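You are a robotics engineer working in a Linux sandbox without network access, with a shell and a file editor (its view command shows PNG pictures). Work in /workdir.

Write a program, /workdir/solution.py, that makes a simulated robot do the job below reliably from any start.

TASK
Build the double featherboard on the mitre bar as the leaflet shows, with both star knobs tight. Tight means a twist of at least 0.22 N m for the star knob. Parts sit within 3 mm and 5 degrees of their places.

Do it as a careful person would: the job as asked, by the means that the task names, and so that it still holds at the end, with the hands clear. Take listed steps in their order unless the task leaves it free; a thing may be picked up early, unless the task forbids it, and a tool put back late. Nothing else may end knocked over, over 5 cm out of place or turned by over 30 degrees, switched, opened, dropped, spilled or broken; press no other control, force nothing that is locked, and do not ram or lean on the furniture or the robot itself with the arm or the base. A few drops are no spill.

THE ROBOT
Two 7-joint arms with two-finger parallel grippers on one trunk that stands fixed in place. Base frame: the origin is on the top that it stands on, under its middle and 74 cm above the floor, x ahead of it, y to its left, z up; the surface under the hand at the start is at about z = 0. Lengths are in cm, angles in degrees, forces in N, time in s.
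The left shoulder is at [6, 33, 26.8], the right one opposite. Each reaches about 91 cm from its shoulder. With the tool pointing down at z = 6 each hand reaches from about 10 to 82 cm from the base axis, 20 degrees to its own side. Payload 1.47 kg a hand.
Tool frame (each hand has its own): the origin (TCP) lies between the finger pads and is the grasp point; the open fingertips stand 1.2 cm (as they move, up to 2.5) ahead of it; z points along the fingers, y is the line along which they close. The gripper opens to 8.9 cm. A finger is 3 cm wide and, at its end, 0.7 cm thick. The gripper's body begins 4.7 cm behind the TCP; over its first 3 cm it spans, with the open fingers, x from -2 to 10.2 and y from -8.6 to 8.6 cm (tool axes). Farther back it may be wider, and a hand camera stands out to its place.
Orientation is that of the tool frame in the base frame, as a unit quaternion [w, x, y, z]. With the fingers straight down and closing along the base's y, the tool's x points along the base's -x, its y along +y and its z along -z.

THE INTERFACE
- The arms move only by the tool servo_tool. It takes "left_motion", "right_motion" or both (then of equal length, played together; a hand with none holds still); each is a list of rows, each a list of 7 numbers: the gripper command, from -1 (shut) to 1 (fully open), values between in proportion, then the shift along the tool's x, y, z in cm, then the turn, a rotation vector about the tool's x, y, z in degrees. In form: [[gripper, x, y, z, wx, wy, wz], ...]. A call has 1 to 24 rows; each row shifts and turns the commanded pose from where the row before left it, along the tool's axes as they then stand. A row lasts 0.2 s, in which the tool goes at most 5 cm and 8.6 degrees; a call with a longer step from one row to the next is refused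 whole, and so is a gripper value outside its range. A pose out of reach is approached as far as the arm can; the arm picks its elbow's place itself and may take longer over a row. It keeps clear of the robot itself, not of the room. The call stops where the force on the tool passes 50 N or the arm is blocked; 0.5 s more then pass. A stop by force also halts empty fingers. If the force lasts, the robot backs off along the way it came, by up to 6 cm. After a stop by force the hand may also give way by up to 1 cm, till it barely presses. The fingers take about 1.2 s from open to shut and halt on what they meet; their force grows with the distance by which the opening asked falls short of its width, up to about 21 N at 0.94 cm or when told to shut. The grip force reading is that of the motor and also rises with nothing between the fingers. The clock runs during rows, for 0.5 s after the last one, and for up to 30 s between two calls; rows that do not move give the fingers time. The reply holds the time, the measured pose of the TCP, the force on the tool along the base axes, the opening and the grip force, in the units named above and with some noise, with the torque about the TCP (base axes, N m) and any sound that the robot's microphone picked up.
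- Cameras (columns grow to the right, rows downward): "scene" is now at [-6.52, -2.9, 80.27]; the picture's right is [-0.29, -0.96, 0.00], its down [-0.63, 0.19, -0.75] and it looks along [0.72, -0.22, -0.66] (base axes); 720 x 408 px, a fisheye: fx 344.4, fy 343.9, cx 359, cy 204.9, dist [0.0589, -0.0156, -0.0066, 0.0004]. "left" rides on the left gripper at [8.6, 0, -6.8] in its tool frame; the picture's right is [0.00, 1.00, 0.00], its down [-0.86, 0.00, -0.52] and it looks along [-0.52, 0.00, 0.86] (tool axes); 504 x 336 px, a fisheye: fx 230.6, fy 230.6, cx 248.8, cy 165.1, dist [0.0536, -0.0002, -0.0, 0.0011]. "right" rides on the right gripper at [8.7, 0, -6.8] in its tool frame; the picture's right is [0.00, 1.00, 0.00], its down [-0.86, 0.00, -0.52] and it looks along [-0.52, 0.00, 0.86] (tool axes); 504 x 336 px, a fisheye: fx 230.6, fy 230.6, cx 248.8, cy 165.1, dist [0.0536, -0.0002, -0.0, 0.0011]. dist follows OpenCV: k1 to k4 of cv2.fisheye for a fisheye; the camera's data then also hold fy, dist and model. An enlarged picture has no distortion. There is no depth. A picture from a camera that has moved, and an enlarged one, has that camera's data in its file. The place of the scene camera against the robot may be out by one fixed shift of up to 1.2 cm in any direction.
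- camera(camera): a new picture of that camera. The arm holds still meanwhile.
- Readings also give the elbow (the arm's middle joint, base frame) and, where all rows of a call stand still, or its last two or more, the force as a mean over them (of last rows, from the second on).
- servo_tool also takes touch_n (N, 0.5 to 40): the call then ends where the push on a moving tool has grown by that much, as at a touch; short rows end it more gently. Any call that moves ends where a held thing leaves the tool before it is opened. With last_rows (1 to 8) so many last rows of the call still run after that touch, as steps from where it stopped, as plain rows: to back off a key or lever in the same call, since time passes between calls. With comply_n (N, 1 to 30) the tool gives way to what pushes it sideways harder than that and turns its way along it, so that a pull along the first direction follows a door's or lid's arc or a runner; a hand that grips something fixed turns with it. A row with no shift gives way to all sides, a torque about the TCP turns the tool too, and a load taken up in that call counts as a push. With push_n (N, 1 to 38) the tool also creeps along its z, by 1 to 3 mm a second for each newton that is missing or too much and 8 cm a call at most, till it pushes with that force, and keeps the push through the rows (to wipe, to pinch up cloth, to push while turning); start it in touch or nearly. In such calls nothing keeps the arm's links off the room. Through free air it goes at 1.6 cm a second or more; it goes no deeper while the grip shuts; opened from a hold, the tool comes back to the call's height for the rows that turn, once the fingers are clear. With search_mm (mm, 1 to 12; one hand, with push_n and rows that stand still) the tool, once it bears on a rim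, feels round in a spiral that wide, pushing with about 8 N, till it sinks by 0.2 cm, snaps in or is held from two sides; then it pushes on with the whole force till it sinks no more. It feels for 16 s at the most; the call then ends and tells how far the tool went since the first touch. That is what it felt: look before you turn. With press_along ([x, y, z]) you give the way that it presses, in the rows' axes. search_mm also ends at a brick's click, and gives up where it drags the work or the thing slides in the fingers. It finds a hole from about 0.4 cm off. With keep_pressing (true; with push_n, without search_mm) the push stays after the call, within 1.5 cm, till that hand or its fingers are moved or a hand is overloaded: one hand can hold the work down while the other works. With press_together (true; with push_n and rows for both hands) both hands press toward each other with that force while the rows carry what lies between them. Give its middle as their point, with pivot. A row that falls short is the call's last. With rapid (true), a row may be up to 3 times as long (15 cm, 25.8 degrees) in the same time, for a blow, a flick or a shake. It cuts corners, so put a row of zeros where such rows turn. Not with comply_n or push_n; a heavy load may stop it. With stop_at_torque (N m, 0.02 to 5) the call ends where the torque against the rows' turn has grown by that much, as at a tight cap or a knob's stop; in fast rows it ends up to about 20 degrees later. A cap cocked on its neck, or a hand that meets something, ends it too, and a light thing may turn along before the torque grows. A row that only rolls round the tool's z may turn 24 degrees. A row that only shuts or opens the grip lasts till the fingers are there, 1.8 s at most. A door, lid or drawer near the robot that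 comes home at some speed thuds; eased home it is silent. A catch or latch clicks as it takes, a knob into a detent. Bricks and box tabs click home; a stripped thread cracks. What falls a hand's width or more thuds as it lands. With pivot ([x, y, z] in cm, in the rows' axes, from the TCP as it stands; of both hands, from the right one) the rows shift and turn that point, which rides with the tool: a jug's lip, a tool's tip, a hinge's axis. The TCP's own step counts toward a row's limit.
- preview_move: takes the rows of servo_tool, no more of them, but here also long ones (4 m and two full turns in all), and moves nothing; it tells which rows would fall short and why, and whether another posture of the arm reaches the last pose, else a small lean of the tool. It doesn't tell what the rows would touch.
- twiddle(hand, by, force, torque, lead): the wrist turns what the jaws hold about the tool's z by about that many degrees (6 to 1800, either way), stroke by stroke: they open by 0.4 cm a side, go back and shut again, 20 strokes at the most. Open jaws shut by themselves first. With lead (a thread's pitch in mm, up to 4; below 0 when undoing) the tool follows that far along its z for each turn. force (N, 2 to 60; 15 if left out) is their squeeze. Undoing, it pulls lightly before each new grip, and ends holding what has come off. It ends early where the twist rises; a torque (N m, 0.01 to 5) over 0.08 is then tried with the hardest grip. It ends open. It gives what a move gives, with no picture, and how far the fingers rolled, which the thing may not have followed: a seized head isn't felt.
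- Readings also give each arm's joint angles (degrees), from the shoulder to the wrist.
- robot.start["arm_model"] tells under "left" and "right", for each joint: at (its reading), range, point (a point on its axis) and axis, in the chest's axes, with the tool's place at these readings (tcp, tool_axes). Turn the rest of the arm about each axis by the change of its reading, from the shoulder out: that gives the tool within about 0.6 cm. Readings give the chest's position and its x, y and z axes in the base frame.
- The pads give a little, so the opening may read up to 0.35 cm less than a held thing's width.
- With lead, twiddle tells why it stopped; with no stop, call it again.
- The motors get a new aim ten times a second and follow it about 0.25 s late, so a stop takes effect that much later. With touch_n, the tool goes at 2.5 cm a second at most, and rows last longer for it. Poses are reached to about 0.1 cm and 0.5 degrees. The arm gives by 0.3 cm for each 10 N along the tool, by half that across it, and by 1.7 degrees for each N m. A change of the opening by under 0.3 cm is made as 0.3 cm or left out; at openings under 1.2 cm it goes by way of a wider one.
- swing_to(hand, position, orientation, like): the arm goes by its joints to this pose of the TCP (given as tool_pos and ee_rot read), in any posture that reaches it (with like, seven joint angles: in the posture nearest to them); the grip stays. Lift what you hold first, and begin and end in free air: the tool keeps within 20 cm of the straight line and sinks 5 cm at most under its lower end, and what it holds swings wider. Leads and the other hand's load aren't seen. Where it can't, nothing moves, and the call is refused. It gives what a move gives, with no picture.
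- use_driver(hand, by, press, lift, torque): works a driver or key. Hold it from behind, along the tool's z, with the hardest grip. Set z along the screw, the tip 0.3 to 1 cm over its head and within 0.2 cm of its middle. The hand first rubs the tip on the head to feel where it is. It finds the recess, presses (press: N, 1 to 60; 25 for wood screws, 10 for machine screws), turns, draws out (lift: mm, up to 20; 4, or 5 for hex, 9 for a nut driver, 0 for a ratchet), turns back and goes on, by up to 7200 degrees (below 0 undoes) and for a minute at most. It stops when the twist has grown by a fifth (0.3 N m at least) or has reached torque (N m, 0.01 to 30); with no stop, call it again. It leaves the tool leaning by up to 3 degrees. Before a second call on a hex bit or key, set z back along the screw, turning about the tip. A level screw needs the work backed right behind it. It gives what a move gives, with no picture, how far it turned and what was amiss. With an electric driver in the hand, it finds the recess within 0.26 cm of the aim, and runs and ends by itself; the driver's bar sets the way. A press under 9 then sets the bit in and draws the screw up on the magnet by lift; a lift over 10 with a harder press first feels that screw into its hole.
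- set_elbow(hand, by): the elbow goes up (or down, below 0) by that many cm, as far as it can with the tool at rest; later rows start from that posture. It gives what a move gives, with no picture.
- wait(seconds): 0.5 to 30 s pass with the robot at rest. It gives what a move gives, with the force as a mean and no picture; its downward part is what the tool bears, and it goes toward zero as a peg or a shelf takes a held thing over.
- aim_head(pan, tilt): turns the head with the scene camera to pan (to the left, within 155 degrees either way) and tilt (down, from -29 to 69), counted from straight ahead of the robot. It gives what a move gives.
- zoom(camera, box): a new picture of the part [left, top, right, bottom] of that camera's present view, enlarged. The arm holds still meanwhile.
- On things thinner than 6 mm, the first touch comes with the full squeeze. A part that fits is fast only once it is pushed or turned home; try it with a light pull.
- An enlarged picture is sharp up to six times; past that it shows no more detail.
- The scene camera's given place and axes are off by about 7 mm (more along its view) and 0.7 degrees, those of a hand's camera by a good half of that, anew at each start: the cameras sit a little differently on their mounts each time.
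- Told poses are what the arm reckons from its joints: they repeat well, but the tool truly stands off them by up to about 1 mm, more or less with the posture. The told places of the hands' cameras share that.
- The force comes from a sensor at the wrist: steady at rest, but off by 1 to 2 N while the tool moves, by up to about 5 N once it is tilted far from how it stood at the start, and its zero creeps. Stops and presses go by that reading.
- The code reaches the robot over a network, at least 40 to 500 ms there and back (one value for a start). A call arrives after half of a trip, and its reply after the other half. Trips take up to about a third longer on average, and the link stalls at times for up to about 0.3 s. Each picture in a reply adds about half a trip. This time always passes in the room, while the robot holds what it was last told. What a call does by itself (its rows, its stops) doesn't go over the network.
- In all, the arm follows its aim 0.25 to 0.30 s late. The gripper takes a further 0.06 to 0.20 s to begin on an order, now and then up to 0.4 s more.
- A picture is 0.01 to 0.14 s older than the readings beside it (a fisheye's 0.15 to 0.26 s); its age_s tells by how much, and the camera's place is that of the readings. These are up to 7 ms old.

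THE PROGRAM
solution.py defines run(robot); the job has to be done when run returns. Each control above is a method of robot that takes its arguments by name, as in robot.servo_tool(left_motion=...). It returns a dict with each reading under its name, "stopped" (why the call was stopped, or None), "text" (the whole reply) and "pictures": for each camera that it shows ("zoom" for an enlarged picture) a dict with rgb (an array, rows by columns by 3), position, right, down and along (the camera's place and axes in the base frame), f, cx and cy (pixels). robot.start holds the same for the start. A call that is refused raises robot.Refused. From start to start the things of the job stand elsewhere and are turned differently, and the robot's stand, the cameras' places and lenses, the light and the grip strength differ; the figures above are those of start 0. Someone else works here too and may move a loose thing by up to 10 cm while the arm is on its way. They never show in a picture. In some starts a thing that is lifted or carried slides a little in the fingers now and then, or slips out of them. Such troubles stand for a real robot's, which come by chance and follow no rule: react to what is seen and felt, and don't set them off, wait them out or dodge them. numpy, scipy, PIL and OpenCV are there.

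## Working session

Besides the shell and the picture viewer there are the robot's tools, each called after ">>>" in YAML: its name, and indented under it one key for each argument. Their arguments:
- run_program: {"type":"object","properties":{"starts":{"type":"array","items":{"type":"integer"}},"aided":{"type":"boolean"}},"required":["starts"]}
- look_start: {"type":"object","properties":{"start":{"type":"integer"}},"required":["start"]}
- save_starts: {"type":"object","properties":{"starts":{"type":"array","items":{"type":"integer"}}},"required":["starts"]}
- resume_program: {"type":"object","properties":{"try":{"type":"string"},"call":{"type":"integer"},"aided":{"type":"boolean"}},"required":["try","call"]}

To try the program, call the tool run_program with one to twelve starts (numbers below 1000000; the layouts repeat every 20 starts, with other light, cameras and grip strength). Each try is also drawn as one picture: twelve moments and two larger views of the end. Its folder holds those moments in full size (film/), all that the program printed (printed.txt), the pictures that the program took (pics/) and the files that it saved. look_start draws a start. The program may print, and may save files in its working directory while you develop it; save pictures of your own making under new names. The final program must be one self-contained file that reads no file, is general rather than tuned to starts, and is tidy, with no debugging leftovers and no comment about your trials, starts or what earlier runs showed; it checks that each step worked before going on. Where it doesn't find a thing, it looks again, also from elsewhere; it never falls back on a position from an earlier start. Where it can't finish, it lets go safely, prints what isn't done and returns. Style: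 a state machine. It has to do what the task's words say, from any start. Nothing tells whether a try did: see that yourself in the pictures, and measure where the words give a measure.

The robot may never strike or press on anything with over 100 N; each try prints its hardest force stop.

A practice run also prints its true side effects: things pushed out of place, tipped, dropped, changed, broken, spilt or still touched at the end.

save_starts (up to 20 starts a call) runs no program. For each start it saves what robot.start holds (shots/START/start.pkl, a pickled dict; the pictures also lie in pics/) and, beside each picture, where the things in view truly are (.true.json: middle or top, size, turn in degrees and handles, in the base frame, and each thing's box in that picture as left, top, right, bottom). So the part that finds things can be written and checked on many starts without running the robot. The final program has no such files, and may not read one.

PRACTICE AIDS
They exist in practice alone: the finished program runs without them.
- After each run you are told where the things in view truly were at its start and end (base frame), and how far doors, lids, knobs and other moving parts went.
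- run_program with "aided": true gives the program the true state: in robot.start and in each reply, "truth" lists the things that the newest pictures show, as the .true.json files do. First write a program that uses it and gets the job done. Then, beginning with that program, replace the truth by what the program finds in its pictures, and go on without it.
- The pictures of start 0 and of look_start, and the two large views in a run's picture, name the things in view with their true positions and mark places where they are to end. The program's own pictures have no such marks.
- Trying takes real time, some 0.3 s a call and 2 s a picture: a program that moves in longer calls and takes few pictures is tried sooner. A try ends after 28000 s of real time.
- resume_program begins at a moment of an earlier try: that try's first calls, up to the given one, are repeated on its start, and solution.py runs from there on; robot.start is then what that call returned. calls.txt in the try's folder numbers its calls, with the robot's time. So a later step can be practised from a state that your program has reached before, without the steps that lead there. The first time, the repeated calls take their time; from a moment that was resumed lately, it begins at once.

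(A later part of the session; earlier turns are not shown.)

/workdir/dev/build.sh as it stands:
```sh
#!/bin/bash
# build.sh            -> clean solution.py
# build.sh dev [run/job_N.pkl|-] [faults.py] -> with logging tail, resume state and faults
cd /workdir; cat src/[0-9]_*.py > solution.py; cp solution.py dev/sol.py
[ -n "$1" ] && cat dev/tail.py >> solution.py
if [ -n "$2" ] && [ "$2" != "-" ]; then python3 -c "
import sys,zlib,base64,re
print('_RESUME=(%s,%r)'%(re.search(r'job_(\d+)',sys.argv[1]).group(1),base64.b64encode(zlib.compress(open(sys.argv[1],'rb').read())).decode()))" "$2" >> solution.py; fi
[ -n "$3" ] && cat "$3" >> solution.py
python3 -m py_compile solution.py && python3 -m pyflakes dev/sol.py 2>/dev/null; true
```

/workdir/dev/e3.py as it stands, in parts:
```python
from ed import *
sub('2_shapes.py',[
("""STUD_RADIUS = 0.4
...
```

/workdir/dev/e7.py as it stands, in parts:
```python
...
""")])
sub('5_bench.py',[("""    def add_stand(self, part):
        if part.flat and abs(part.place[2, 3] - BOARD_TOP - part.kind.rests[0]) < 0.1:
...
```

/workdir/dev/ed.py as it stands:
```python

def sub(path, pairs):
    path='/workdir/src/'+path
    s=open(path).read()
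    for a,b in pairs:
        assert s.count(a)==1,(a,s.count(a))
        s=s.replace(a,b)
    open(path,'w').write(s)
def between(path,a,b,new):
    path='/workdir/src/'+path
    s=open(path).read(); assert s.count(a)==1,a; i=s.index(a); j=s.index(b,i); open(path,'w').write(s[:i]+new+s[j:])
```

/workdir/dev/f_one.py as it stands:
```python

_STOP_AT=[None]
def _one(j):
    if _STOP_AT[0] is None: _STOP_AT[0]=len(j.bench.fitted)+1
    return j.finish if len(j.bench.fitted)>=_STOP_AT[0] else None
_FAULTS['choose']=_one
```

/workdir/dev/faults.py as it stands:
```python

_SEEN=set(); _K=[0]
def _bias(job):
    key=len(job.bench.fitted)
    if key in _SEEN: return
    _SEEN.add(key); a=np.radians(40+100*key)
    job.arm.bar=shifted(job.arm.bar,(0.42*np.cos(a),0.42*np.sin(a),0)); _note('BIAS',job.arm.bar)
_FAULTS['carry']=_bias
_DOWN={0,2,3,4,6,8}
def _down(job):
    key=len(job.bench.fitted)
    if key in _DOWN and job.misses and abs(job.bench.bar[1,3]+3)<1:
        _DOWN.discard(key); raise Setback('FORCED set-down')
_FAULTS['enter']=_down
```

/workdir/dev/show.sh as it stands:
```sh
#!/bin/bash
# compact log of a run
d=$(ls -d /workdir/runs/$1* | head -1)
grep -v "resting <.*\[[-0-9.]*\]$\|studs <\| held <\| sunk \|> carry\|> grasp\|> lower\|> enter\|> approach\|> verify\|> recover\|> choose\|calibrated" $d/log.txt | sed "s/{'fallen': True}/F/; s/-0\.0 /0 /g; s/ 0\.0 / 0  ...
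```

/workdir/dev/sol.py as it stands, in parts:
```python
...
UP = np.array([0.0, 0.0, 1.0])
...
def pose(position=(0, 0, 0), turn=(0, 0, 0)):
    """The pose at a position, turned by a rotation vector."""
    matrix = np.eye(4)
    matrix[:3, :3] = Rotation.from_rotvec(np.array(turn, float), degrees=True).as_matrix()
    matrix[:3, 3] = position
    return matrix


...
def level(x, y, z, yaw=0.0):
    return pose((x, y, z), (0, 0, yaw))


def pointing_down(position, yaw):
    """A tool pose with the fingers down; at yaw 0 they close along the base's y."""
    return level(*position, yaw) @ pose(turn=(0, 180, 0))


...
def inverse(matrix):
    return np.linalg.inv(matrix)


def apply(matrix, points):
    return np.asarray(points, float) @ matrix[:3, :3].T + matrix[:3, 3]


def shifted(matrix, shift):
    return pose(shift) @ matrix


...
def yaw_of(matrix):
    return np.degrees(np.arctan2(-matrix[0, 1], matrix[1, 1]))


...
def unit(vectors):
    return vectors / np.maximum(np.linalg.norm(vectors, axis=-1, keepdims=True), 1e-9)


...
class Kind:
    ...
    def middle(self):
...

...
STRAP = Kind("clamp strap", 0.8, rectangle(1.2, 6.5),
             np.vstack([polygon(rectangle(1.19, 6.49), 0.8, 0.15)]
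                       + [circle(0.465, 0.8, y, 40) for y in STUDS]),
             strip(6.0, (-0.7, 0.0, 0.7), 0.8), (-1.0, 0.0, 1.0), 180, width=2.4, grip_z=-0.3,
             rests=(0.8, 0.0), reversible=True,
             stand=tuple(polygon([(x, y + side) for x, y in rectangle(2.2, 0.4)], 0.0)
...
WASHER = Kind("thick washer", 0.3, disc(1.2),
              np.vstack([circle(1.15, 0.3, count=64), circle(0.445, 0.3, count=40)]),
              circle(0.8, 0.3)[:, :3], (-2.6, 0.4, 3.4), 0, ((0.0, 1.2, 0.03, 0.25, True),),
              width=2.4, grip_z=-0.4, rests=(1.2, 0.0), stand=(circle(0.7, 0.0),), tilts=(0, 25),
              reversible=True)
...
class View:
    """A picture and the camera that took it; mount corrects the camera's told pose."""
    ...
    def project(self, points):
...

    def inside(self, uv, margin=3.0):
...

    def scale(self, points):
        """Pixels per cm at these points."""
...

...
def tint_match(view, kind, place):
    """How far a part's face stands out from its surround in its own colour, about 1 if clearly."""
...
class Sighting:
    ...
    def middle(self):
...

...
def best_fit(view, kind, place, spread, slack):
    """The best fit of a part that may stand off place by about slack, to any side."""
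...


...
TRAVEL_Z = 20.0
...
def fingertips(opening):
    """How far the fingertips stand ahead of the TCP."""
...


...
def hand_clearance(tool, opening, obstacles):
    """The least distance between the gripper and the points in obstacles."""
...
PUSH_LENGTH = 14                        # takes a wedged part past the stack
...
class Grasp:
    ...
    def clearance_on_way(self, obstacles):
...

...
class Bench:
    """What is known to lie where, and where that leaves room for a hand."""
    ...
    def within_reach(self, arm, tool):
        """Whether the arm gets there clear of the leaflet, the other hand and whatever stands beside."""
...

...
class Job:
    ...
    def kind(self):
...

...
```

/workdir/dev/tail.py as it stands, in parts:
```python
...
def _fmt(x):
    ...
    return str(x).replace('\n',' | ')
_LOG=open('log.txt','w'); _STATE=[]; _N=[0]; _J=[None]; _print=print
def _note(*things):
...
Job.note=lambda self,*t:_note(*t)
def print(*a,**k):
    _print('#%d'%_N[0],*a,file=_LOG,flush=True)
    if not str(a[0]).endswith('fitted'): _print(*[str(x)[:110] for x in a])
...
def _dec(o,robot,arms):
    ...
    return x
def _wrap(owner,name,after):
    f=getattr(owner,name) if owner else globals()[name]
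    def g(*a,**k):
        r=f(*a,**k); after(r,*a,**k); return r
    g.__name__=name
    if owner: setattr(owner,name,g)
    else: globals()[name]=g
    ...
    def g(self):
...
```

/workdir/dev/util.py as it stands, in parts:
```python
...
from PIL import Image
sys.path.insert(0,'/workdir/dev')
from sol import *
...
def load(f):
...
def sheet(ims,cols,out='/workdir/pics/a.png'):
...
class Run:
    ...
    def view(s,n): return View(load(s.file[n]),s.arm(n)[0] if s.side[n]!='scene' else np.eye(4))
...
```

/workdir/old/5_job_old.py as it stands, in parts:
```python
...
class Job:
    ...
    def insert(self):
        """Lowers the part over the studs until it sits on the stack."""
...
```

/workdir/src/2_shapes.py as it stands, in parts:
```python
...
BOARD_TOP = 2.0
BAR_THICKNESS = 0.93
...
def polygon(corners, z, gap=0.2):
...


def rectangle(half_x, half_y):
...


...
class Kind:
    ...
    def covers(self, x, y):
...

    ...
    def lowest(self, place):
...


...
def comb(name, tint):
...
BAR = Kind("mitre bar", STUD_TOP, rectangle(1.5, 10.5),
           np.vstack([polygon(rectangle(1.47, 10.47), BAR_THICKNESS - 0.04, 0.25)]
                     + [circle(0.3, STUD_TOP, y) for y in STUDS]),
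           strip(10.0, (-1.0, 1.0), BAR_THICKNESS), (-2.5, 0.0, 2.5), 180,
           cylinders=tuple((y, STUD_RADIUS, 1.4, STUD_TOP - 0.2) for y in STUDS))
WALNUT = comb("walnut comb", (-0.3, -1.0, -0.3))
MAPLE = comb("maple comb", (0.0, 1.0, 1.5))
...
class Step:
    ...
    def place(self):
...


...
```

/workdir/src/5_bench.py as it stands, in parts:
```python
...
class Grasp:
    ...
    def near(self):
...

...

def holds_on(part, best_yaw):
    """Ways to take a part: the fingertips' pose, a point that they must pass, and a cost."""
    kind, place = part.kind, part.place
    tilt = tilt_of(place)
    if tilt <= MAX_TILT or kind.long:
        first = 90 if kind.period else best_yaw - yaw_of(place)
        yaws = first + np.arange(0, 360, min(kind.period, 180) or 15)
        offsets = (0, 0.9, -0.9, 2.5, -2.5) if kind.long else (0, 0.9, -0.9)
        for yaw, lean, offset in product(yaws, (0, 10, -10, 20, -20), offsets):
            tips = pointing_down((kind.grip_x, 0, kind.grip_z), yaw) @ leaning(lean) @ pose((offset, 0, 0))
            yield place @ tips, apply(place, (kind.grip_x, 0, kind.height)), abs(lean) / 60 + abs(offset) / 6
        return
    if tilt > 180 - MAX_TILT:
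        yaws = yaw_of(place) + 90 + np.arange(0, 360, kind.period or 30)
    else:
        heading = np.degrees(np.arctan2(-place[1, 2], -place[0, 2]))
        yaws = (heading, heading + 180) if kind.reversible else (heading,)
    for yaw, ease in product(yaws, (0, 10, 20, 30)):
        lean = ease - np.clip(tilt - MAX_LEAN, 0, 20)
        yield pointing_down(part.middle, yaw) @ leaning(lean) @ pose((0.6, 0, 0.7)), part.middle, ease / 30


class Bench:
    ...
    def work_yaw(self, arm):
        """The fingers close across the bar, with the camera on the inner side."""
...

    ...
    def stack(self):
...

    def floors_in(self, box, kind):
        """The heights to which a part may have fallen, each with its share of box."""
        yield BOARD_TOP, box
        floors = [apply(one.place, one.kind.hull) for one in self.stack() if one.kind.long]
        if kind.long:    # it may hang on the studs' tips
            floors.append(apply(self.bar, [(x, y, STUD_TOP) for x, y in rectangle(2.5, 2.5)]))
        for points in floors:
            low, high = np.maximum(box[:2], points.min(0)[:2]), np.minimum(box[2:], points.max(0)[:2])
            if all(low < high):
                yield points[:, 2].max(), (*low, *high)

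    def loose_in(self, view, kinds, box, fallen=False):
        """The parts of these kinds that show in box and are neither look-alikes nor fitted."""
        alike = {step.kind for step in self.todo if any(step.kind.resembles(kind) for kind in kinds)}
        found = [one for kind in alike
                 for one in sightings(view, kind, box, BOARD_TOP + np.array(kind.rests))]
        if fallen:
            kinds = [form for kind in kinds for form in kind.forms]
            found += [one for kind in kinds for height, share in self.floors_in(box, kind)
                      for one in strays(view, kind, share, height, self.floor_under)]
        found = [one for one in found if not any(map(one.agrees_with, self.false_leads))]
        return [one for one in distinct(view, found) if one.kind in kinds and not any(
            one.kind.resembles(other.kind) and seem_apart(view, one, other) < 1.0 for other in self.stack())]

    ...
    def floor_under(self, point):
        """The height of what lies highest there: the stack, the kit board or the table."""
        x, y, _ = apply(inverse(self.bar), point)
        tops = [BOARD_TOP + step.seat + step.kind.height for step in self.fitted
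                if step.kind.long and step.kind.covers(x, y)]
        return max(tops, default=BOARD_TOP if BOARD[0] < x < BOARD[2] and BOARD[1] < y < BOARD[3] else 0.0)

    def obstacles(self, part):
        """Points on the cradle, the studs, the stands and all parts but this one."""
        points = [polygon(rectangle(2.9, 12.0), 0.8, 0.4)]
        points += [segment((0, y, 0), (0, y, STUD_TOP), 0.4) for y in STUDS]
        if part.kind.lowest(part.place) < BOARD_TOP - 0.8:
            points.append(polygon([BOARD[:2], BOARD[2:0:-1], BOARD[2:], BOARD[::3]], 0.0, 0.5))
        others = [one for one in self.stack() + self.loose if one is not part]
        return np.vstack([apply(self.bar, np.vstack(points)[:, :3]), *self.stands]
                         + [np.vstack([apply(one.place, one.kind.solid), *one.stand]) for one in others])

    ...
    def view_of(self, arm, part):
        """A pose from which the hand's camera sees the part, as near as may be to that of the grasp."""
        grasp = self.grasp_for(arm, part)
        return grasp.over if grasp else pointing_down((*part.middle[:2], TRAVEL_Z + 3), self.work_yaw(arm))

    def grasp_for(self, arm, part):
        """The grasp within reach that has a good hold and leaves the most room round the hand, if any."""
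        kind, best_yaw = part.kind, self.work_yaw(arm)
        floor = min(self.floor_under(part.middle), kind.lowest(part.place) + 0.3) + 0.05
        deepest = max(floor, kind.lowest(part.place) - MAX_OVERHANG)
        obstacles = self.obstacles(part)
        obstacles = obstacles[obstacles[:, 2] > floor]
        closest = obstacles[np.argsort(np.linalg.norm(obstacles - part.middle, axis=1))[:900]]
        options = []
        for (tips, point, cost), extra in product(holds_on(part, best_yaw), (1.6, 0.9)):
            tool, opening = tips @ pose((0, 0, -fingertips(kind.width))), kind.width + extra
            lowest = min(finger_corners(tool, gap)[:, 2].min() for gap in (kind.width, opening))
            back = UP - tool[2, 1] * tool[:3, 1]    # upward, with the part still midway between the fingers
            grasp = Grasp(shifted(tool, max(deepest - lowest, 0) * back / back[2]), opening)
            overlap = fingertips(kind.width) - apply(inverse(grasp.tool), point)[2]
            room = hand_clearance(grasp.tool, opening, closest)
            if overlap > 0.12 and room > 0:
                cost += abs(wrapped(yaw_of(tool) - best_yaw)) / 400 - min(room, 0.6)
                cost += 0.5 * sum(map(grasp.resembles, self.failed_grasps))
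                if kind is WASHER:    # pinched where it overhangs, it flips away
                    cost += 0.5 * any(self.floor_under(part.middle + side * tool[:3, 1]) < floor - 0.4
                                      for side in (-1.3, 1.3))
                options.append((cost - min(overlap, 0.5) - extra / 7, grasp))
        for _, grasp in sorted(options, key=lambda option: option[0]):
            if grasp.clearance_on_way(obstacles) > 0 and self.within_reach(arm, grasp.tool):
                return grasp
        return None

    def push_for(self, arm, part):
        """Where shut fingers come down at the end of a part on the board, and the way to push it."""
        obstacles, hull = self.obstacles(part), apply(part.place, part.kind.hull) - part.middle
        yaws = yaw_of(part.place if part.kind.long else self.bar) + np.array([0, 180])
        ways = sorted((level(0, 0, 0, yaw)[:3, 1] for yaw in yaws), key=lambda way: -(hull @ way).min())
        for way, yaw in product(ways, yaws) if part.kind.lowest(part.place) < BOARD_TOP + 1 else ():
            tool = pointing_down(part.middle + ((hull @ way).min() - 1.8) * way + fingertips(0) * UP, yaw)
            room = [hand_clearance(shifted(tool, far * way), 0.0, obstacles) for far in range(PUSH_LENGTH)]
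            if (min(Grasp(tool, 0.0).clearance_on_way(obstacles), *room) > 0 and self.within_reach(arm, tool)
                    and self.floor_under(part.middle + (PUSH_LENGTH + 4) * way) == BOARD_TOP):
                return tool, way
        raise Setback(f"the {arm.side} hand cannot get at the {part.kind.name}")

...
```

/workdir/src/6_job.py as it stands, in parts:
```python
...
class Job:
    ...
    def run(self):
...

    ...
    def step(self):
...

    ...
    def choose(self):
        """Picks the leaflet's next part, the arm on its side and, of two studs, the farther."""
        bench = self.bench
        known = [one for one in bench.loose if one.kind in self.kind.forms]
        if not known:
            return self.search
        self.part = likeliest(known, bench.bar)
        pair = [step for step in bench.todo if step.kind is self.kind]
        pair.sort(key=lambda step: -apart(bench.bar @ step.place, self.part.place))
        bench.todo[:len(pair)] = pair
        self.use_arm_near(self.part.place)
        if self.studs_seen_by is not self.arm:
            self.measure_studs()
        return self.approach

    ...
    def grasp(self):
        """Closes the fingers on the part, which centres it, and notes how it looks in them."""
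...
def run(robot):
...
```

```bash
cd /workdir; dev/build.sh; cd dev; cat > jl.py <<'E'
import sys,types,pickle,glob,os
sys.path.insert(0,'/workdir/dev')
os.makedirs('/tmp/jl',exist_ok=True); _cwd=os.getcwd(); os.chdir('/tmp/jl')
import numpy as np
np.set_printoptions(precision=2,suppress=True,linewidth=160)
exec(open('/workdir/dev/sol.py').read())
_tail=open('/workdir/dev/tail.py').read()
exec(_tail[:_tail.index('def _wrap')].replace('def print(','def _unused(')+'\nclass _Spy: pass\n'); os.chdir(_cwd)
def job(f):
    j=_dec(pickle.load(open(f,'rb')),None,{})
    j.bench.__dict__.update({k:v for k,v in Bench().__dict__.items() if k not in j.bench.__dict__})
    return j
E
cat > t_push.py <<'E'
exec(open('/workdir/dev/jl.py').read())
print(sorted(glob.glob('/workdir/runs/051_start7508/job*')))
j=job('/workdir/runs/051_start7508/job_395.pkl'); b=j.bench
print([(o.kind.name,_fmt(o.place)) for o in b.loose])
part=[o for o in b.loose if o.kind is STRAP][0]; arm=j.arms[1]
obstacles, hull = b.obstacles(part), apply(part.place, part.kind.hull) - part.middle
yaws = yaw_of(part.place) + np.array([0, 180])
ways = sorted((level(0, 0, 0, yaw)[:3, 1] for yaw in yaws), key=lambda way: -(hull @ way).min())
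for way, yaw,side in product(ways, yaws,(0,1,-1)):
    tool = pointing_down(part.middle + ((hull @ way).min() - 1.8) * way + fingertips(0) * UP+side*np.cross(UP,way), yaw)
    room = [hand_clearance(shifted(tool, far * way), 0.0, obstacles) for far in range(PUSH_LENGTH)]
    print(way,yaw,side,tool[:3,3],round(Grasp(tool, 0.0).clearance_on_way(obstacles),2),np.array(room),b.within_reach(arm,tool))
E
python3 t_push.py
```

```text
['/workdir/runs/051_start7508/job_115.pkl', '/workdir/runs/051_start7508/job_147.pkl', '/workdir/runs/051_start7508/job_185.pkl', '/workdir/runs/051_start7508/job_213.pkl', '/workdir/runs/051_start7508/job_222.pkl', '/workdir/runs/051_start7508/job_232.pkl', '/workdir/runs/051_start7508/job_241.pkl', '/workdir/runs/051_start7508/job_251.pkl', '/workdir/runs/051_start7508/job_260.pkl', '/workdir/runs/051_start7508/job_270.pkl', '/workdir/runs/051_start7508/job_279.pkl', '/workdir/runs/051_start7508/job_288.pkl', '/workdir/runs/051_start7508/job_298.pkl', '/workdir/runs/051_start7508/job_307.pkl', '/workdir/runs/051_start7508/job_317.pkl', '/workdir/runs/051_start7508/job_326.pkl', '/workdir/runs/051_start7508/job_329.pkl', '/workdir/runs/051_start7508/job_337.pkl', '/workdir/runs/051_start7508/job_340.pkl', '/workdir/runs/051_start7508/job_348.pkl', '/workdir/runs/051_start7508/job_351.pkl', '/workdir/runs/051_start7508/job_359.pkl', '/workdir/runs/051_start7508/job_362.pkl', '/workdir/runs/051_start7508/job_370.pkl', '/workdir/runs/051_start7508/job_373.pkl', '/workdir/runs/051_start7508/job_381.pkl', '/workdir/runs/051_start7508/job_384.pkl', '/workdir/runs/051_start7508/job_392.pkl', '/workdir/runs/051_start7508/job_395.pkl', '/workdir/runs/051_start7508/job_47.pkl', '/workdir/runs/051_start7508/job_83.pkl']
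[('thick washer', '<25.00 11.98 3.20|0.0 0.0 0.0>'), ('thick washer', '<25.00 17.98 3.20|0.0 0.0 0.0>'), ('star knob', '<29.54 -35.47 1.98|0.0 0.0 -0.4>'), ('star knob', '<29.48 -28.00 1.99|0.0 0.0 0.4>'), ('clamp strap', '<34.14 -7.90 2.00|0.0 0.0 177.8>')]
[-0.04 -1.    0.  ] 177.76829776061294 0 [34.46  0.39  4.78] 0.34 [ 0.34  0.3   0.26  0.22  0.19  0.14  0.11  0.06  0.03 -0.02 -0.05 -0.09 -0.13 -0.16] True
[-0.04 -1.    0.  ] 177.76829776061294 1 [35.46  0.35  4.78] 1.16 [1.16 1.16 1.15 1.15 1.15 1.14 1.1  1.06 1.02 0.98 0.94 0.91 0.86 0.83] True
[-0.04 -1.    0.  ] 177.76829776061294 -1 [33.46  0.43  4.78] -0.64 [-0.64 -0.67 -0.72 -0.75 -0.78 -0.83 -0.86 -0.91 -0.94 -0.97 -1.02 -1.05 -1.09 -1.13] True
[-0.04 -1.    0.  ] 357.76829776061294 0 [34.46  0.39  4.78] 0.34 [ 0.34  0.3   0.26  0.22  0.19  0.14  0.11  0.06  0.03 -0.02 -0.05 -0.09 -0.13 -0.16] True
[-0.04 -1.    0.  ] 357.76829776061294 1 [35.46  0.35  4.78] 1.15 [ 1.15  1.13  0.13 -0.34 -0.13 -0.34 -0.13  0.87  1.02  0.98  0.94  0.13  0.02  0.02] True
[-0.04 -1.    0.  ] 357.76829776061294 -1 [33.46  0.43  4.78] -0.64 [-0.64 -0.67 -0.72 -0.75 -0.78 -0.83 -0.86 -0.91 -0.94 -0.97 -1.02 -1.05 -1.09 -1.13] True
[0.04 1.   0.  ] 177.76829776061294 0 [ 33.81 -16.2    4.78] -0.2 [-0.2  -0.2  -0.2  -0.19 -0.14 -0.11 -0.08 -0.03 -0.    0.05  0.08  0.12  0.16  0.2 ] True
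[0.04 1.   0.  ] 177.76829776061294 1 [ 32.82 -16.16   4.78] -1.15 [-1.15 -1.15 -1.15 -1.14 -1.11 -1.08 -1.03 -1.   -0.95 -0.92 -0.89 -0.84 -0.81 -0.77] True
[0.04 1.   0.  ] 177.76829776061294 -1 [ 34.81 -16.23   4.78] 0.8 [0.8  0.8  0.8  0.8  0.84 0.88 0.92 0.96 1.   1.03 1.08 1.11 1.15 1.15] True
[0.04 1.   0.  ] 357.76829776061294 0 [ 33.81 -16.2    4.78] -0.2 [-0.2  -0.2  -0.2  -0.19 -0.14 -0.11 -0.08 -0.03 -0.    0.05  0.08  0.12  0.16  0.2 ] True
[0.04 1.   0.  ] 357.76829776061294 1 [ 32.82 -16.16   4.78] -1.15 [-1.15 -1.15 -1.15 -1.14 -1.11 -1.08 -1.03 -1.   -0.95 -0.92 -0.89 -0.84 -0.81 -0.77] True
[0.04 1.   0.  ] 357.76829776061294 -1 [ 34.81 -16.23   4.78] 0.8 [ 0.8   0.47  0.02  0.02  0.02  0.02  0.53  0.96  1.    1.03  0.47 -0.34 -0.34 -0.34] True
```

```bash
cd /workdir; for s in 7501 7506; do grep -n "DROP" runs/051_start$s/log.txt | cut -c1-260; done; dev/show.sh 051_start7501 200 | sed -n '/DROP.*washer/,$p' | head -14;  dev/show.sh 051_start7506 200 | sed -n '/DROP.*washer/,$p' | head -14; ls runs/051_start7501/job* runs/051_start7506/job* | xargs -n1 basename | tr '\n' ' '
```

```text
70:  #175 DROP 2.45 [('maple ', [35.7, -5.8, 3.2], -89.0, 171)]
607:  #337 DROP 8.53 [('thick ', [27.6, -0.4, 9.3], -90.0, 0), ('thick ', [25.0, 23.0, 3.3], -90.0, 0)]
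878:  #430 DROP 6.34 [('thick ', [28.5, -7.5, 9.3], 171.0, 180), ('thick ', [27.7, 6.7, 3.1], -90.0, 0)]
71:  #175 DROP 7.27 [('maple ', [34.2, -9.2, 4.1], -90.0, 33)]
727:  #330 DROP 6.28 [('thick ', [28.4, -7.5, 9.3], -91.0, 0), ('thick ', [27.8, 6.4, 3.1], -91.0, 0)]
job_115.pkl job_147.pkl job_183.pkl job_188.pkl job_206.pkl job_236.pkl job_275.pkl job_309.pkl job_345.pkl job_370.pkl job_402.pkl job_440.pkl job_451.pkl job_460.pkl job_469.pkl job_47.pkl job_472.pkl job_476.pkl job_486.pkl job_496.pkl job_506.pkl job_521.pkl job_524.pkl job_533.pkl job_536.pkl job_546.pkl job_555.pkl job_83.pkl job_115.pkl job_147.pkl job_185.pkl job_196.pkl job_214.pkl job_244.pkl job_271.pkl job_308.pkl job_340.pkl job_351.pkl job_354.pkl job_369.pkl job_378.pkl job_392.pkl job_395.pkl job_404.pkl job_407.pkl job_416.pkl job_443.pkl job_446.pkl job_455.pkl job_464.pkl job_47.pkl job_473.pkl job_482.pkl job_491.pkl job_83.pkl 
```

```bash
cd /workdir/dev; python3 - <<'E'
from ed import *
sub('2_shapes.py',[('''WALNUT = comb("walnut comb"''','''CRADLE = replace(BAR, height=BAR_THICKNESS, outline=rectangle(2.9, 12.0))
WALNUT = comb("walnut comb"''')])
sub('5_bench.py',[
('''    def floors_in(self, box, kind):''','''    def tiers(self):
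        """What a part may come to lie on: the bar in its cradle and the long parts of the stack."""
        return [Sighting(CRADLE, self.bar, 1.0)] + [one for one in self.stack() if one.kind.long]

    def floors_in(self, box, kind):'''),
("floors = [apply(one.place, one.kind.hull) for one in self.stack() if one.kind.long]","floors = [apply(one.place, one.kind.hull) for one in self.tiers()]"),
('''        tops = [BOARD_TOP + step.seat + step.kind.height for step in self.fitted
                if step.kind.long and step.kind.covers(x, y)]
''','''        tops = [one.place[2, 3] + one.kind.height for one in self.tiers() if one.kind.covers(x, y)]
'''),
("points = [polygon(rectangle(2.9, 12.0), 0.8, 0.4)]","points = [polygon(CRADLE.outline, 0.8, 0.4)]"),
('''        for way, yaw in product(ways, yaws) if part.kind.lowest(part.place) < BOARD_TOP + 1 else ():
            tool = pointing_down(part.middle + ((hull @ way).min() - 1.8) * way + fingertips(0) * UP, yaw)
''','''        asides = (0, 0.6, -0.6, 1.2, -1.2) if part.kind.lowest(part.place) < BOARD_TOP + 1 else ()
        for aside, way, yaw in product(asides, ways, yaws):
            start = part.middle + ((hull @ way).min() - 1.8) * way + aside * np.cross(UP, way)
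            tool = pointing_down(start + fingertips(0) * UP, yaw)
'''),
])
E
cd ..; dev/build.sh; grep -n "#3[34][0-9]" runs/051_start7506/log.txt | grep -v resting | cut -c1-200 | head -20; cd dev; python3 - <<'E'
from util import *
r=Run('051_start7506')
ns=[n for n in r.file if 330<n<356]; print(ns,[r.side[n] for n in ns])
sheet([cv2.resize(r.view(n).picture['rgb'],(400,400)) for n in ns[:6]],3)
E
```

```text
727:  #330 DROP 6.28 [('thick ', [28.4, -7.5, 9.3], -91.0, 0), ('thick ', [27.8, 6.4, 3.1], -91.0, 0)]
728:#330 the thick washer slipped in the fingers or out of them
729:#330 > recover 
730:#332 > verify 
731:  #339 studs <28.39 -2.89 2.00|0.0 0.0 -0.1> True [-4.50 4.50] 0.80
732:  #340 verify <0.02 -0.01 -0.00|0.0 0.0 0.0> 0.18 absent: [0.00]
733:#340 > choose thick washer
734:  #341 studs <28.37 -2.89 2.00|0.0 0.0 0.1> True [-4.50 4.50] 0.79
735:#341 > approach 
736:  #345 loose  []
785:  #345 loose {'fallen': True} []
786:  #346 loose  []
883:  #346 loose {'fallen': True} []
884:#346 the thick washer is no longer where it was
885:#346 > survey 
[339, 340, 341, 345, 346, 350, 351, 354] ['left', 'left', 'left', 'left', 'left', 'scene', 'scene', 'left']
```

View /workdir/pics/a.png

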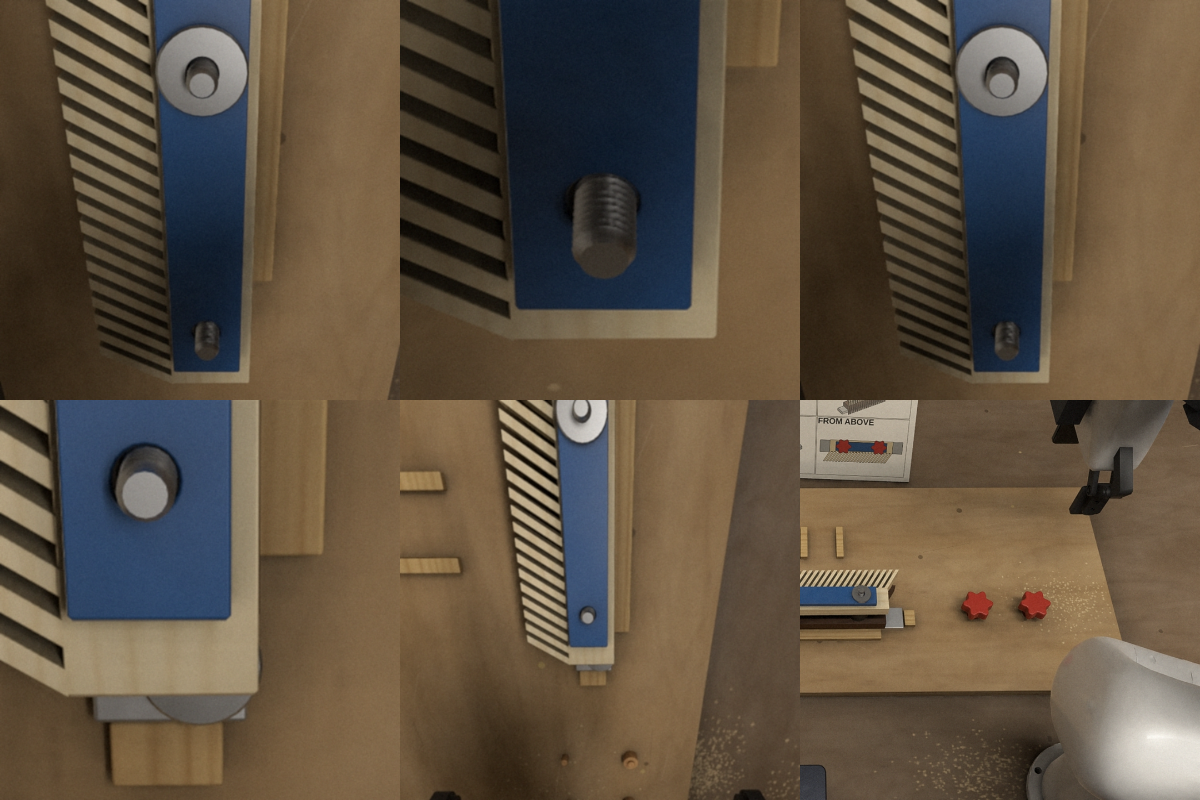

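```bash
cd /workdir/dev; cat > t_end.py <<'E'
exec(open('/workdir/dev/jl.py').read())
import util,time
for name,pk,lo,w in (('051_start7506','job_340.pkl',344,(27.8,6.4)),('051_start7501','job_440.pkl',444,(27.7,6.7))):
    r=util.Run(name); j=job(r.R+pk); b=j.bench
    box=(w[0]-6,w[1]-6,w[0]+6,w[1]+6)
    for n in [n for n in r.file if n>lo]:
        v=r.view(n); v=View(v.picture,inverse(v.told)@v.pose)
        if r.side[n]=='scene': v=View(v.picture,j.head.mount)
        if not v.inside(v.project(np.array([[*w,3.2]]))).all(): continue
        f=b.loose_in(v,[WASHER],box,fallen=True)
        print(name,n,r.side[n],v.pose[:3,3],round(float(v.scale(np.array([*w,3.2])))),[_fmt(o) for o in f], 'tint %.2f'%tint_match(v,WASHER,level(*w,2.93)), 'm %.2f'%best_fit(v,WASHER,level(*w,2.93),(.2,.2,0,0,0,0),.2).match)
E
python3 t_end.py
```

```text
051_start7506 345 left [27.259 -2.919 30.507] 65 [] tint 1.17 m 0.28
051_start7506 346 left [27.259 -2.919 30.507] 15 [] tint 1.13 m 0.31
051_start7506 351 scene [-9.323 -1.519 77.192] 14 [] tint 1.17 m 0.49
051_start7506 354 left [32.964 -1.078 30.457] 10 ['thick <26.90 2.50 4.53|0.0 0.0 -0.0> m0.64 t2.11'] tint 0.56 m 0.21
051_start7506 363 right [26.635 11.72  30.095] 67 ['thick <27.74 6.56 3.30|-17.1 10.4 104.2> m0.80 t1.64'] tint 2.39 m 0.60
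051_start7506 364 right [26.635 11.72  30.095] 15 ['thick <27.73 6.35 2.04|0.0 0.0 0.0> m0.67 t1.95'] tint 2.12 m 0.57
051_start7506 369 scene [-9.323 -1.519 77.192] 14 [] tint 1.14 m 0.48
051_start7506 372 left [34.936  1.183 30.516] 11 [] tint 1.96 m 0.39
051_start7506 375 left [42.749 18.463 30.477] 9 ['thick <27.74 6.58 3.18|0.0 0.0 0.0> m0.60 t2.17'] tint 2.21 m 0.61
051_start7506 378 left [47.718  1.484 30.507] 9 ['thick <26.83 6.65 2.00|0.0 0.0 0.0> m0.55 t1.60'] tint 1.46 m 0.48
051_start7506 382 left [ 27.938 -11.597  23.557] 26 [] tint 0.71 m 0.05
051_start7506 386 left [28.876 -1.938 27.496] 70 [] tint 0.51 m 0.22
051_start7506 387 left [28.876 -1.938 27.496] 16 [] tint 0.52 m 0.23
051_start7506 392 scene [-9.323 -1.519 77.192] 14 [] tint 1.16 m 0.53
051_start7506 395 left [36.136  4.041 30.507] 13 ['thick <27.23 6.53 2.00|0.0 0.0 0.0> m0.87 t2.28'] tint 2.33 m 0.78
051_start7506 398 left [29.729 -2.156 27.498] 67 [] tint 0.47 m 0.19
051_start7506 399 left [29.729 -2.156 27.498] 15 ['thick <27.47 3.63 2.00|0.0 0.0 0.0> m0.58 t0.50'] tint 0.39 m 0.21
051_start7506 404 scene [-9.323 -1.519 77.192] 14 [] tint 1.15 m 0.47
051_start7506 407 left [36.24   7.016 30.538] 13 ['thick <27.19 6.34 2.00|0.0 0.0 0.0> m0.83 t2.38'] tint 2.36 m 0.77
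051_start7506 410 left [27.171 -2.399 30.528] 65 [] tint 1.18 m 0.40
051_start7506 411 left [27.171 -2.399 30.528] 15 [] tint 1.16 m 0.37
051_start7506 416 scene [-9.323 -1.519 77.192] 14 [] tint 1.20 m 0.46
051_start7506 419 left [35.3    9.935 30.468] 11 ['thick <27.60 6.36 3.16|0.0 0.0 0.0> m0.69 t2.44'] tint 2.37 m 0.70
051_start7506 422 left [43.    27.171 30.527] 8 [] tint 1.84 m 0.45
051_start7506 425 left [48.041 10.161 30.456] 9 ['thick <26.87 6.20 2.01|0.0 0.0 0.0> m0.55 t1.95'] tint 1.94 m 0.55
051_start7506 428 left [30.03  10.152 30.487] 11 ['thick <27.59 6.32 3.18|0.0 0.0 0.0> m0.63 t2.41'] tint 2.36 m 0.67
051_start7506 432 right [ 14.772 -16.505  30.075] 8 [] tint 0.58 m 0.28
051_start7506 435 right [ 32.863 -16.566  30.135] 8 [] tint 0.96 m 0.19
051_start7506 443 scene [-9.323 -1.519 77.192] 14 [] tint 1.19 m 0.54
051_start7506 446 left [27.882 14.588 30.527] 13 ['thick <27.68 5.90 2.02|0.0 0.0 0.0> m0.61 t2.14'] tint 2.15 m 0.56
051_start7506 449 left [27.348 -2.711 30.477] 65 [] tint 1.11 m 0.33
051_start7506 450 left [27.348 -2.711 30.477] 15 [] tint 1.14 m 0.36
051_start7506 455 scene [-9.323 -1.519 77.192] 14 [] tint 1.13 m 0.47
051_start7506 458 left [24.859 14.095 30.498] 12 [] tint 1.96 m 0.43
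051_start7506 461 left [32.639 31.355 30.528] 9 [] tint 1.75 m 0.38
051_start7506 464 left [37.67  14.346 30.527] 11 ['thick <27.34 5.91 2.00|0.0 0.0 -0.0> m0.76 t2.42'] tint 2.38 m 0.73
051_start7506 467 left [29.757 -2.044 27.497] 67 [] tint 0.50 m 0.21
051_start7506 468 left [29.757 -2.044 27.497] 15 [] tint 0.43 m 0.24
051_start7506 473 scene [-9.323 -1.519 77.192] 14 [] tint 1.10 m 0.49
051_start7506 476 left [22.259 12.695 30.577] 10 [] tint 1.70 m 0.42
051_start7506 479 left [29.884 30.005 30.449] 8 ['thick <28.48 4.28 8.87|19.2 21.0 -88.3> m0.71 t2.55'] tint 1.69 m 0.40
051_start7506 482 left [35.018 12.884 30.538] 10 ['thick <27.84 6.29 3.17|0.0 0.0 0.0> m0.70 t2.39'] tint 2.33 m 0.75
051_start7506 485 left [27.047 -2.579 30.497] 65 [] tint 1.16 m 0.36
051_start7506 486 left [27.047 -2.579 30.497] 15 [] tint 1.19 m 0.36
051_start7506 491 scene [-9.323 -1.519 77.192] 14 [] tint 1.15 m 0.47
051_start7506 494 left [20.14  10.472 30.489] 11 [] tint 1.56 m 0.47
051_start7506 497 left [27.951 27.675 30.477] 9 [] tint 1.75 m 0.42
051_start7506 500 left [32.913 10.725 30.527] 11 ['thick <27.84 6.37 3.18|0.0 0.0 0.0> m0.72 t2.43'] tint 2.45 m 0.76
051_start7506 503 left [14.931 10.723 30.488] 10 [] tint 1.31 m 0.31
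051_start7506 507 right [ 30.353 -16.258  30.095] 9 [] tint 0.98 m 0.24
051_start7506 510 right [ 48.403 -16.186  30.134] 7 [] tint -0.29 m 0.08
051_start7506 513 right [ 43.393 -33.155  30.155] 6 [] tint -0.50 m 0.10
051_start7501 445 left [27.878 -2.913 29.413] 66 [] tint 1.06 m 0.38
051_start7501 446 left [27.878 -2.913 29.413] 15 [] tint 1.14 m 0.40
051_start7501 451 scene [-8.651  0.285 77.354] 14 ['thick <27.58 6.61 3.20|0.0 0.0 -0.0> m0.57 t1.40'] tint 1.41 m 0.58
051_start7501 454 left [27.616 -2.022 26.433] 65 [] tint 1.08 m 0.36
051_start7501 455 left [27.616 -2.022 26.433] 15 [] tint 1.14 m 0.29
051_start7501 460 scene [-8.651  0.285 77.354] 14 ['thick <27.59 6.61 3.20|0.0 0.0 -0.0> m0.56 t1.42'] tint 1.42 m 0.57
051_start7501 463 left [28.257 -1.943 26.423] 68 [] tint 1.12 m 0.37
051_start7501 464 left [28.257 -1.943 26.423] 15 [] tint 1.13 m 0.30
051_start7501 469 scene [-8.651  0.285 77.354] 14 ['thick <27.58 6.61 3.20|0.0 0.0 -0.0> m0.56 t1.37'] tint 1.37 m 0.57
051_start7501 472 left [36.471  4.467 29.443] 13 ['thick <27.42 7.02 2.00|0.0 0.0 -0.0> m0.84 t2.28'] tint 2.28 m 0.86
051_start7501 475 left [27.435 -1.904 26.403] 67 [] tint 1.17 m 0.37
051_start7501 476 left [27.435 -1.904 26.403] 15 [] tint 1.17 m 0.37
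051_start7501 485 right [28.73  12.095 29.688] 70 ['thick <27.76 6.76 3.14|0.0 0.0 0.0> m0.74 t2.32'] tint 2.22 m 0.74
051_start7501 486 right [28.74  12.095 29.688] 16 ['thick <27.67 6.50 2.01|0.0 0.0 0.0> m0.81 t2.28'] tint 2.31 m 0.77
051_start7501 491 left [ 28.626 -11.655  22.513] 25 [] tint 0.78 m -0.00
051_start7501 495 left [27.657 -1.293 26.443] 67 [] tint 1.16 m 0.37
051_start7501 496 left [27.657 -1.293 26.443] 15 [] tint 1.20 m 0.34
051_start7501 505 right [28.631 11.747 29.668] 70 ['thick <27.73 6.49 2.64|-17.5 19.9 73.8> m0.83 t2.19'] tint 2.34 m 0.63
051_start7501 506 right [28.631 11.757 29.668] 16 ['thick <27.68 6.49 2.00|0.0 0.0 0.0> m0.80 t2.35'] tint 2.30 m 0.76
051_start7501 511 left [ 28.597 -11.714  22.433] 25 [] tint 0.77 m 0.02
051_start7501 515 left [27.705 -2.204 29.493] 68 [] tint 1.19 m 0.38
051_start7501 516 left [27.705 -2.194 29.493] 15 [] tint 1.26 m 0.35
051_start7501 521 scene [-8.651  0.285 77.354] 14 ['thick <27.59 6.62 3.20|0.0 0.0 -0.0> m0.57 t1.40'] tint 1.40 m 0.58
051_start7501 524 left [27.784 14.594 29.463] 13 ['thick <27.55 6.47 2.00|0.0 0.0 0.0> m0.73 t2.27'] tint 2.18 m 0.64
051_start7501 527 left [27.786 -2.174 29.413] 67 [] tint 1.13 m 0.38
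051_start7501 528 left [27.786 -2.174 29.413] 15 [] tint 1.20 m 0.28
051_start7501 533 scene [-8.651  0.285 77.354] 14 ['thick <27.60 6.61 3.20|0.0 0.0 -0.0> m0.57 t1.39'] tint 1.39 m 0.57
051_start7501 536 left [24.831 14.002 29.473] 11 ['thick <27.62 6.50 2.00|0.0 0.0 0.0> m0.69 t1.94'] tint 1.89 m 0.56
051_start7501 546 right [29.181  6.036 29.656] 16 ['thick <27.65 6.71 2.02|0.0 0.0 0.0> m0.87 t2.21'] tint 2.17 m 0.83
051_start7501 550 right [27.791  8.376 29.646] 16 ['thick <27.72 6.62 2.05|0.0 0.0 0.0> m0.80 t2.23'] tint 2.21 m 0.74
051_start7501 555 scene [-8.651  0.285 77.354] 14 ['thick <27.58 6.61 3.20|0.0 0.0 -0.0> m0.56 t1.35'] tint 1.35 m 0.56
051_start7501 558 left [20.279 10.132 29.423] 11 ['thick <27.90 6.56 1.98|0.0 0.0 0.0> m0.58 t1.60'] tint 1.60 m 0.52
051_start7501 561 left [27.818 27.452 29.443] 9 ['thick <28.40 3.63 8.78|22.1 22.1 -88.0> m0.71 t1.26'] tint 1.83 m 0.42
051_start7501 564 left [32.946 10.481 29.413] 11 ['thick <27.43 6.53 2.05|0.0 0.0 0.0> m0.93 t2.66'] tint 2.62 m 0.91
051_start7501 567 left [14.936 10.45  29.463] 10 ['thick <27.54 6.69 3.19|0.0 0.0 0.0> m0.67 t1.72'] tint 1.72 m 0.69
051_start7501 571 right [ 30.537 -16.034  29.739] 9 [] tint 0.05 m 0.45
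051_start7501 574 right [ 48.587 -15.983  29.659] 7 [] tint 0.34 m 0.02
051_start7501 577 right [ 43.645 -33.012  29.638] 6 [] tint -0.50 m 0.05
```

```bash
cd /workdir/dev; python3 - <<'E'
from ed import *
sub('5_bench.py',[
('''def holds_on(part, best_yaw):''','''def hides(obstacles, point, camera):
    """Whether the obstacles stand between a point and a camera."""
    offsets, way = obstacles - point, unit(camera[:3, 3] - point)
    return bool(np.any((offsets @ way > 1.5) & (np.linalg.norm(np.cross(offsets, way), axis=1) < 0.6)))


def holds_on(part, best_yaw):'''),
('''                cost += 0.5 * sum(map(grasp.resembles, self.failed_grasps))
''','''                cost += 0.5 * sum(map(grasp.resembles, self.failed_grasps))
                cost += sum(hides(obstacles, part.middle, at @ arm.camera) for at in (grasp.over, grasp.near))
'''),
('''"""The grasp within reach that has a good hold and leaves the most room round the hand, if any."""''','''"""The grasp within reach, if any, that has the best hold, view and room round the hand."""'''),
])
E
cd ..; dev/build.sh; cd dev; cat > t_nom.py <<'E'
exec(open('/workdir/dev/jl.py').read())
import importlib.util,time,subprocess
subprocess.run('cat /workdir/old/src_pushout/[0-9]_*.py > /tmp/jl/oldsol.py',shell=True)
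old={}; exec(open('/tmp/jl/oldsol.py').read(),old); exec(_tail[:_tail.index('def _wrap')].replace('def print(','def _unused(').replace("open('log.txt'","open('/tmp/jl/l2.txt'")+'\nclass _Spy: pass\n',old)
n=0;bad=0
for d in ('042_start7403','042_start7414','042_start7400','042_start7408','042_start7401'):
  for f in sorted(glob.glob('/workdir/runs/%s/job_*.pkl'%d)):
    res=[]
    for G in (globals(),old):
        j=G['_dec'](pickle.load(open(f,'rb')),None,{}); b=j.bench
        known=[o for o in b.loose if o.kind is j.kind]
        if not known: res.append(None); continue
        p=G['likeliest'](known,b.bar); side=p.place[1,3]-b.bar[1,3]
        arm=j.arms[0 if side > 8 or (side > -8 and p.place[1, 3] > 6) else 1]
        t=time.time(); g=b.grasp_for(arm,p); res.append((g.tool,time.time()-t))
    if res[0]:
        n+=1; same=np.allclose(res[0][0],res[1][0],atol=1e-3)
        if not same: print(f,p.kind.name,_fmt(res[0][0]),_fmt(res[1][0]))
        bad=max(bad,res[0][1])
print(n,bad)
for name,pk,w in (('051_start7506','job_340.pkl',(27.8,6.4)),):
    j=job('/workdir/runs/'+name+'/'+pk); p=[o for o in j.bench.loose if o.kind is WASHER][0]
    for z in (2,2.93,3.2):
        p.place=level(*w,z); g=j.bench.grasp_for(j.arms[0],p); print(z,g and (_fmt(g.tool),(g.near@j.arms[0].camera)[:3,3]))
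E
python3 t_nom.py
```

```text
45 5.8955488204956055
2 None
2.93 ('<27.80 6.40 5.45|0.0 -0.0 75.0>', array([25.52, 14.88, 15.78]))
3.2 ('<27.80 6.40 5.45|0.0 -0.0 75.0>', array([25.52, 14.88, 15.78]))
```

```bash
cd /workdir/dev; python3 - <<'E'
from ed import *
sub('5_bench.py',[
('''        found = [one for one in found if not any(map(one.agrees_with, self.false_leads))]
''','''        found = [one for one in found if not any(map(one.agrees_with, self.false_leads))
                 and (one.kind.long or one.kind.lowest(one.place) > self.floor_under(one.middle) - 0.6)]
'''),
('''        return grasp.over if grasp else pointing_down((*part.middle[:2], TRAVEL_Z + 3), self.work_yaw(arm))
''','''        if grasp:
            return grasp.over
        views = [pointing_down((*part.middle[:2], TRAVEL_Z + 3), self.work_yaw(arm) + turn) for turn in (0, 180)]
        return min(views, key=lambda tool: hides(self.obstacles(part), part.middle, tool @ arm.camera))
'''),
])
E
cd ..; awk 'length>110{print FILENAME": "$0}' src/*.py; dev/build.sh dev runs/051_start7506/job_340.pkl dev/f_one.py
```

```text
src/5_bench.py:         views = [pointing_down((*part.middle[:2], TRAVEL_Z + 3), self.work_yaw(arm) + turn) for turn in (0, 180)]
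```

>>> resume_program:
  try: "runs/051_start7506"
  call: 340
  aided: true

```text
start 7506: the program ran to its end; ended at 832 s after 142 calls; force stops 0; side effects: none; picture: runs/054_start7506/film.png
truly, at the start (base frame, cm): walnut comb middle [41.7, 21.3, 2.8], turned -86.0 degrees; maple comb middle [41.7, -27.8, 2.8], turned -93.0 degrees; clamp strap middle [40.5, -3.0, 3.2], turned -90.0 degrees; spacer middle [31.5, 17.0, 3.1], turned -90.0 degrees; thick washer middle [25.0, 17.0, 3.3], turned -90.0 degrees; spacer middle [31.5, 23.0, 3.1], turned -90.0 degrees; thick washer middle [25.0, 23.0, 3.3], turned -90.0 degrees; star knob middle [29.5, -23.0, 3.4], turned -90.0 degrees; star knob middle [29.5, -30.5, 3.4], turned -90.0 degrees; mitre bar middle [28.5, -3.0, 6.1], turned -90.0 degrees; featherboard kit board middle [34.5, -3.0, 1.8], turned -90.0 degrees; featherboard leaflet middle [63.3, 4.0, 13.3], turned -93.0 degrees
truly, at the end (base frame, cm): walnut comb middle [29.7, -3.8, 3.7], turned -92.0 degrees; maple comb middle [29.7, -3.7, 7.5], turned -92.0 degrees; clamp strap middle [28.5, -2.9, 8.7], turned -92.0 degrees; spacer middle [28.4, -7.4, 5.6], turned -100.0 degrees; thick washer middle [28.4, -7.4, 9.3], turned -92.0 degrees; spacer middle [28.6, 1.6, 5.6], turned -88.0 degrees; thick washer middle [28.5, 1.7, 9.3], turned 67.0 degrees; star knob middle [29.5, -23.0, 3.4], turned -90.0 degrees; star knob middle [29.5, -30.5, 3.4], turned -90.0 degrees; mitre bar middle [28.5, -2.9, 6.1], turned -91.0 degrees; featherboard kit board middle [34.5, -3.0, 1.8], turned -90.0 degrees; featherboard leaflet middle [63.3, 4.0, 13.3], turned -93.0 degrees
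the fingers had no room at the thick washer
no loose thick washer is in sight
the thick washer does not lie as it seemed
the left hand cannot get at the thick washer
the thick washer is no longer where it was
no loose thick washer is in sight
the featherboard is built
max left elbow y 32.6
```

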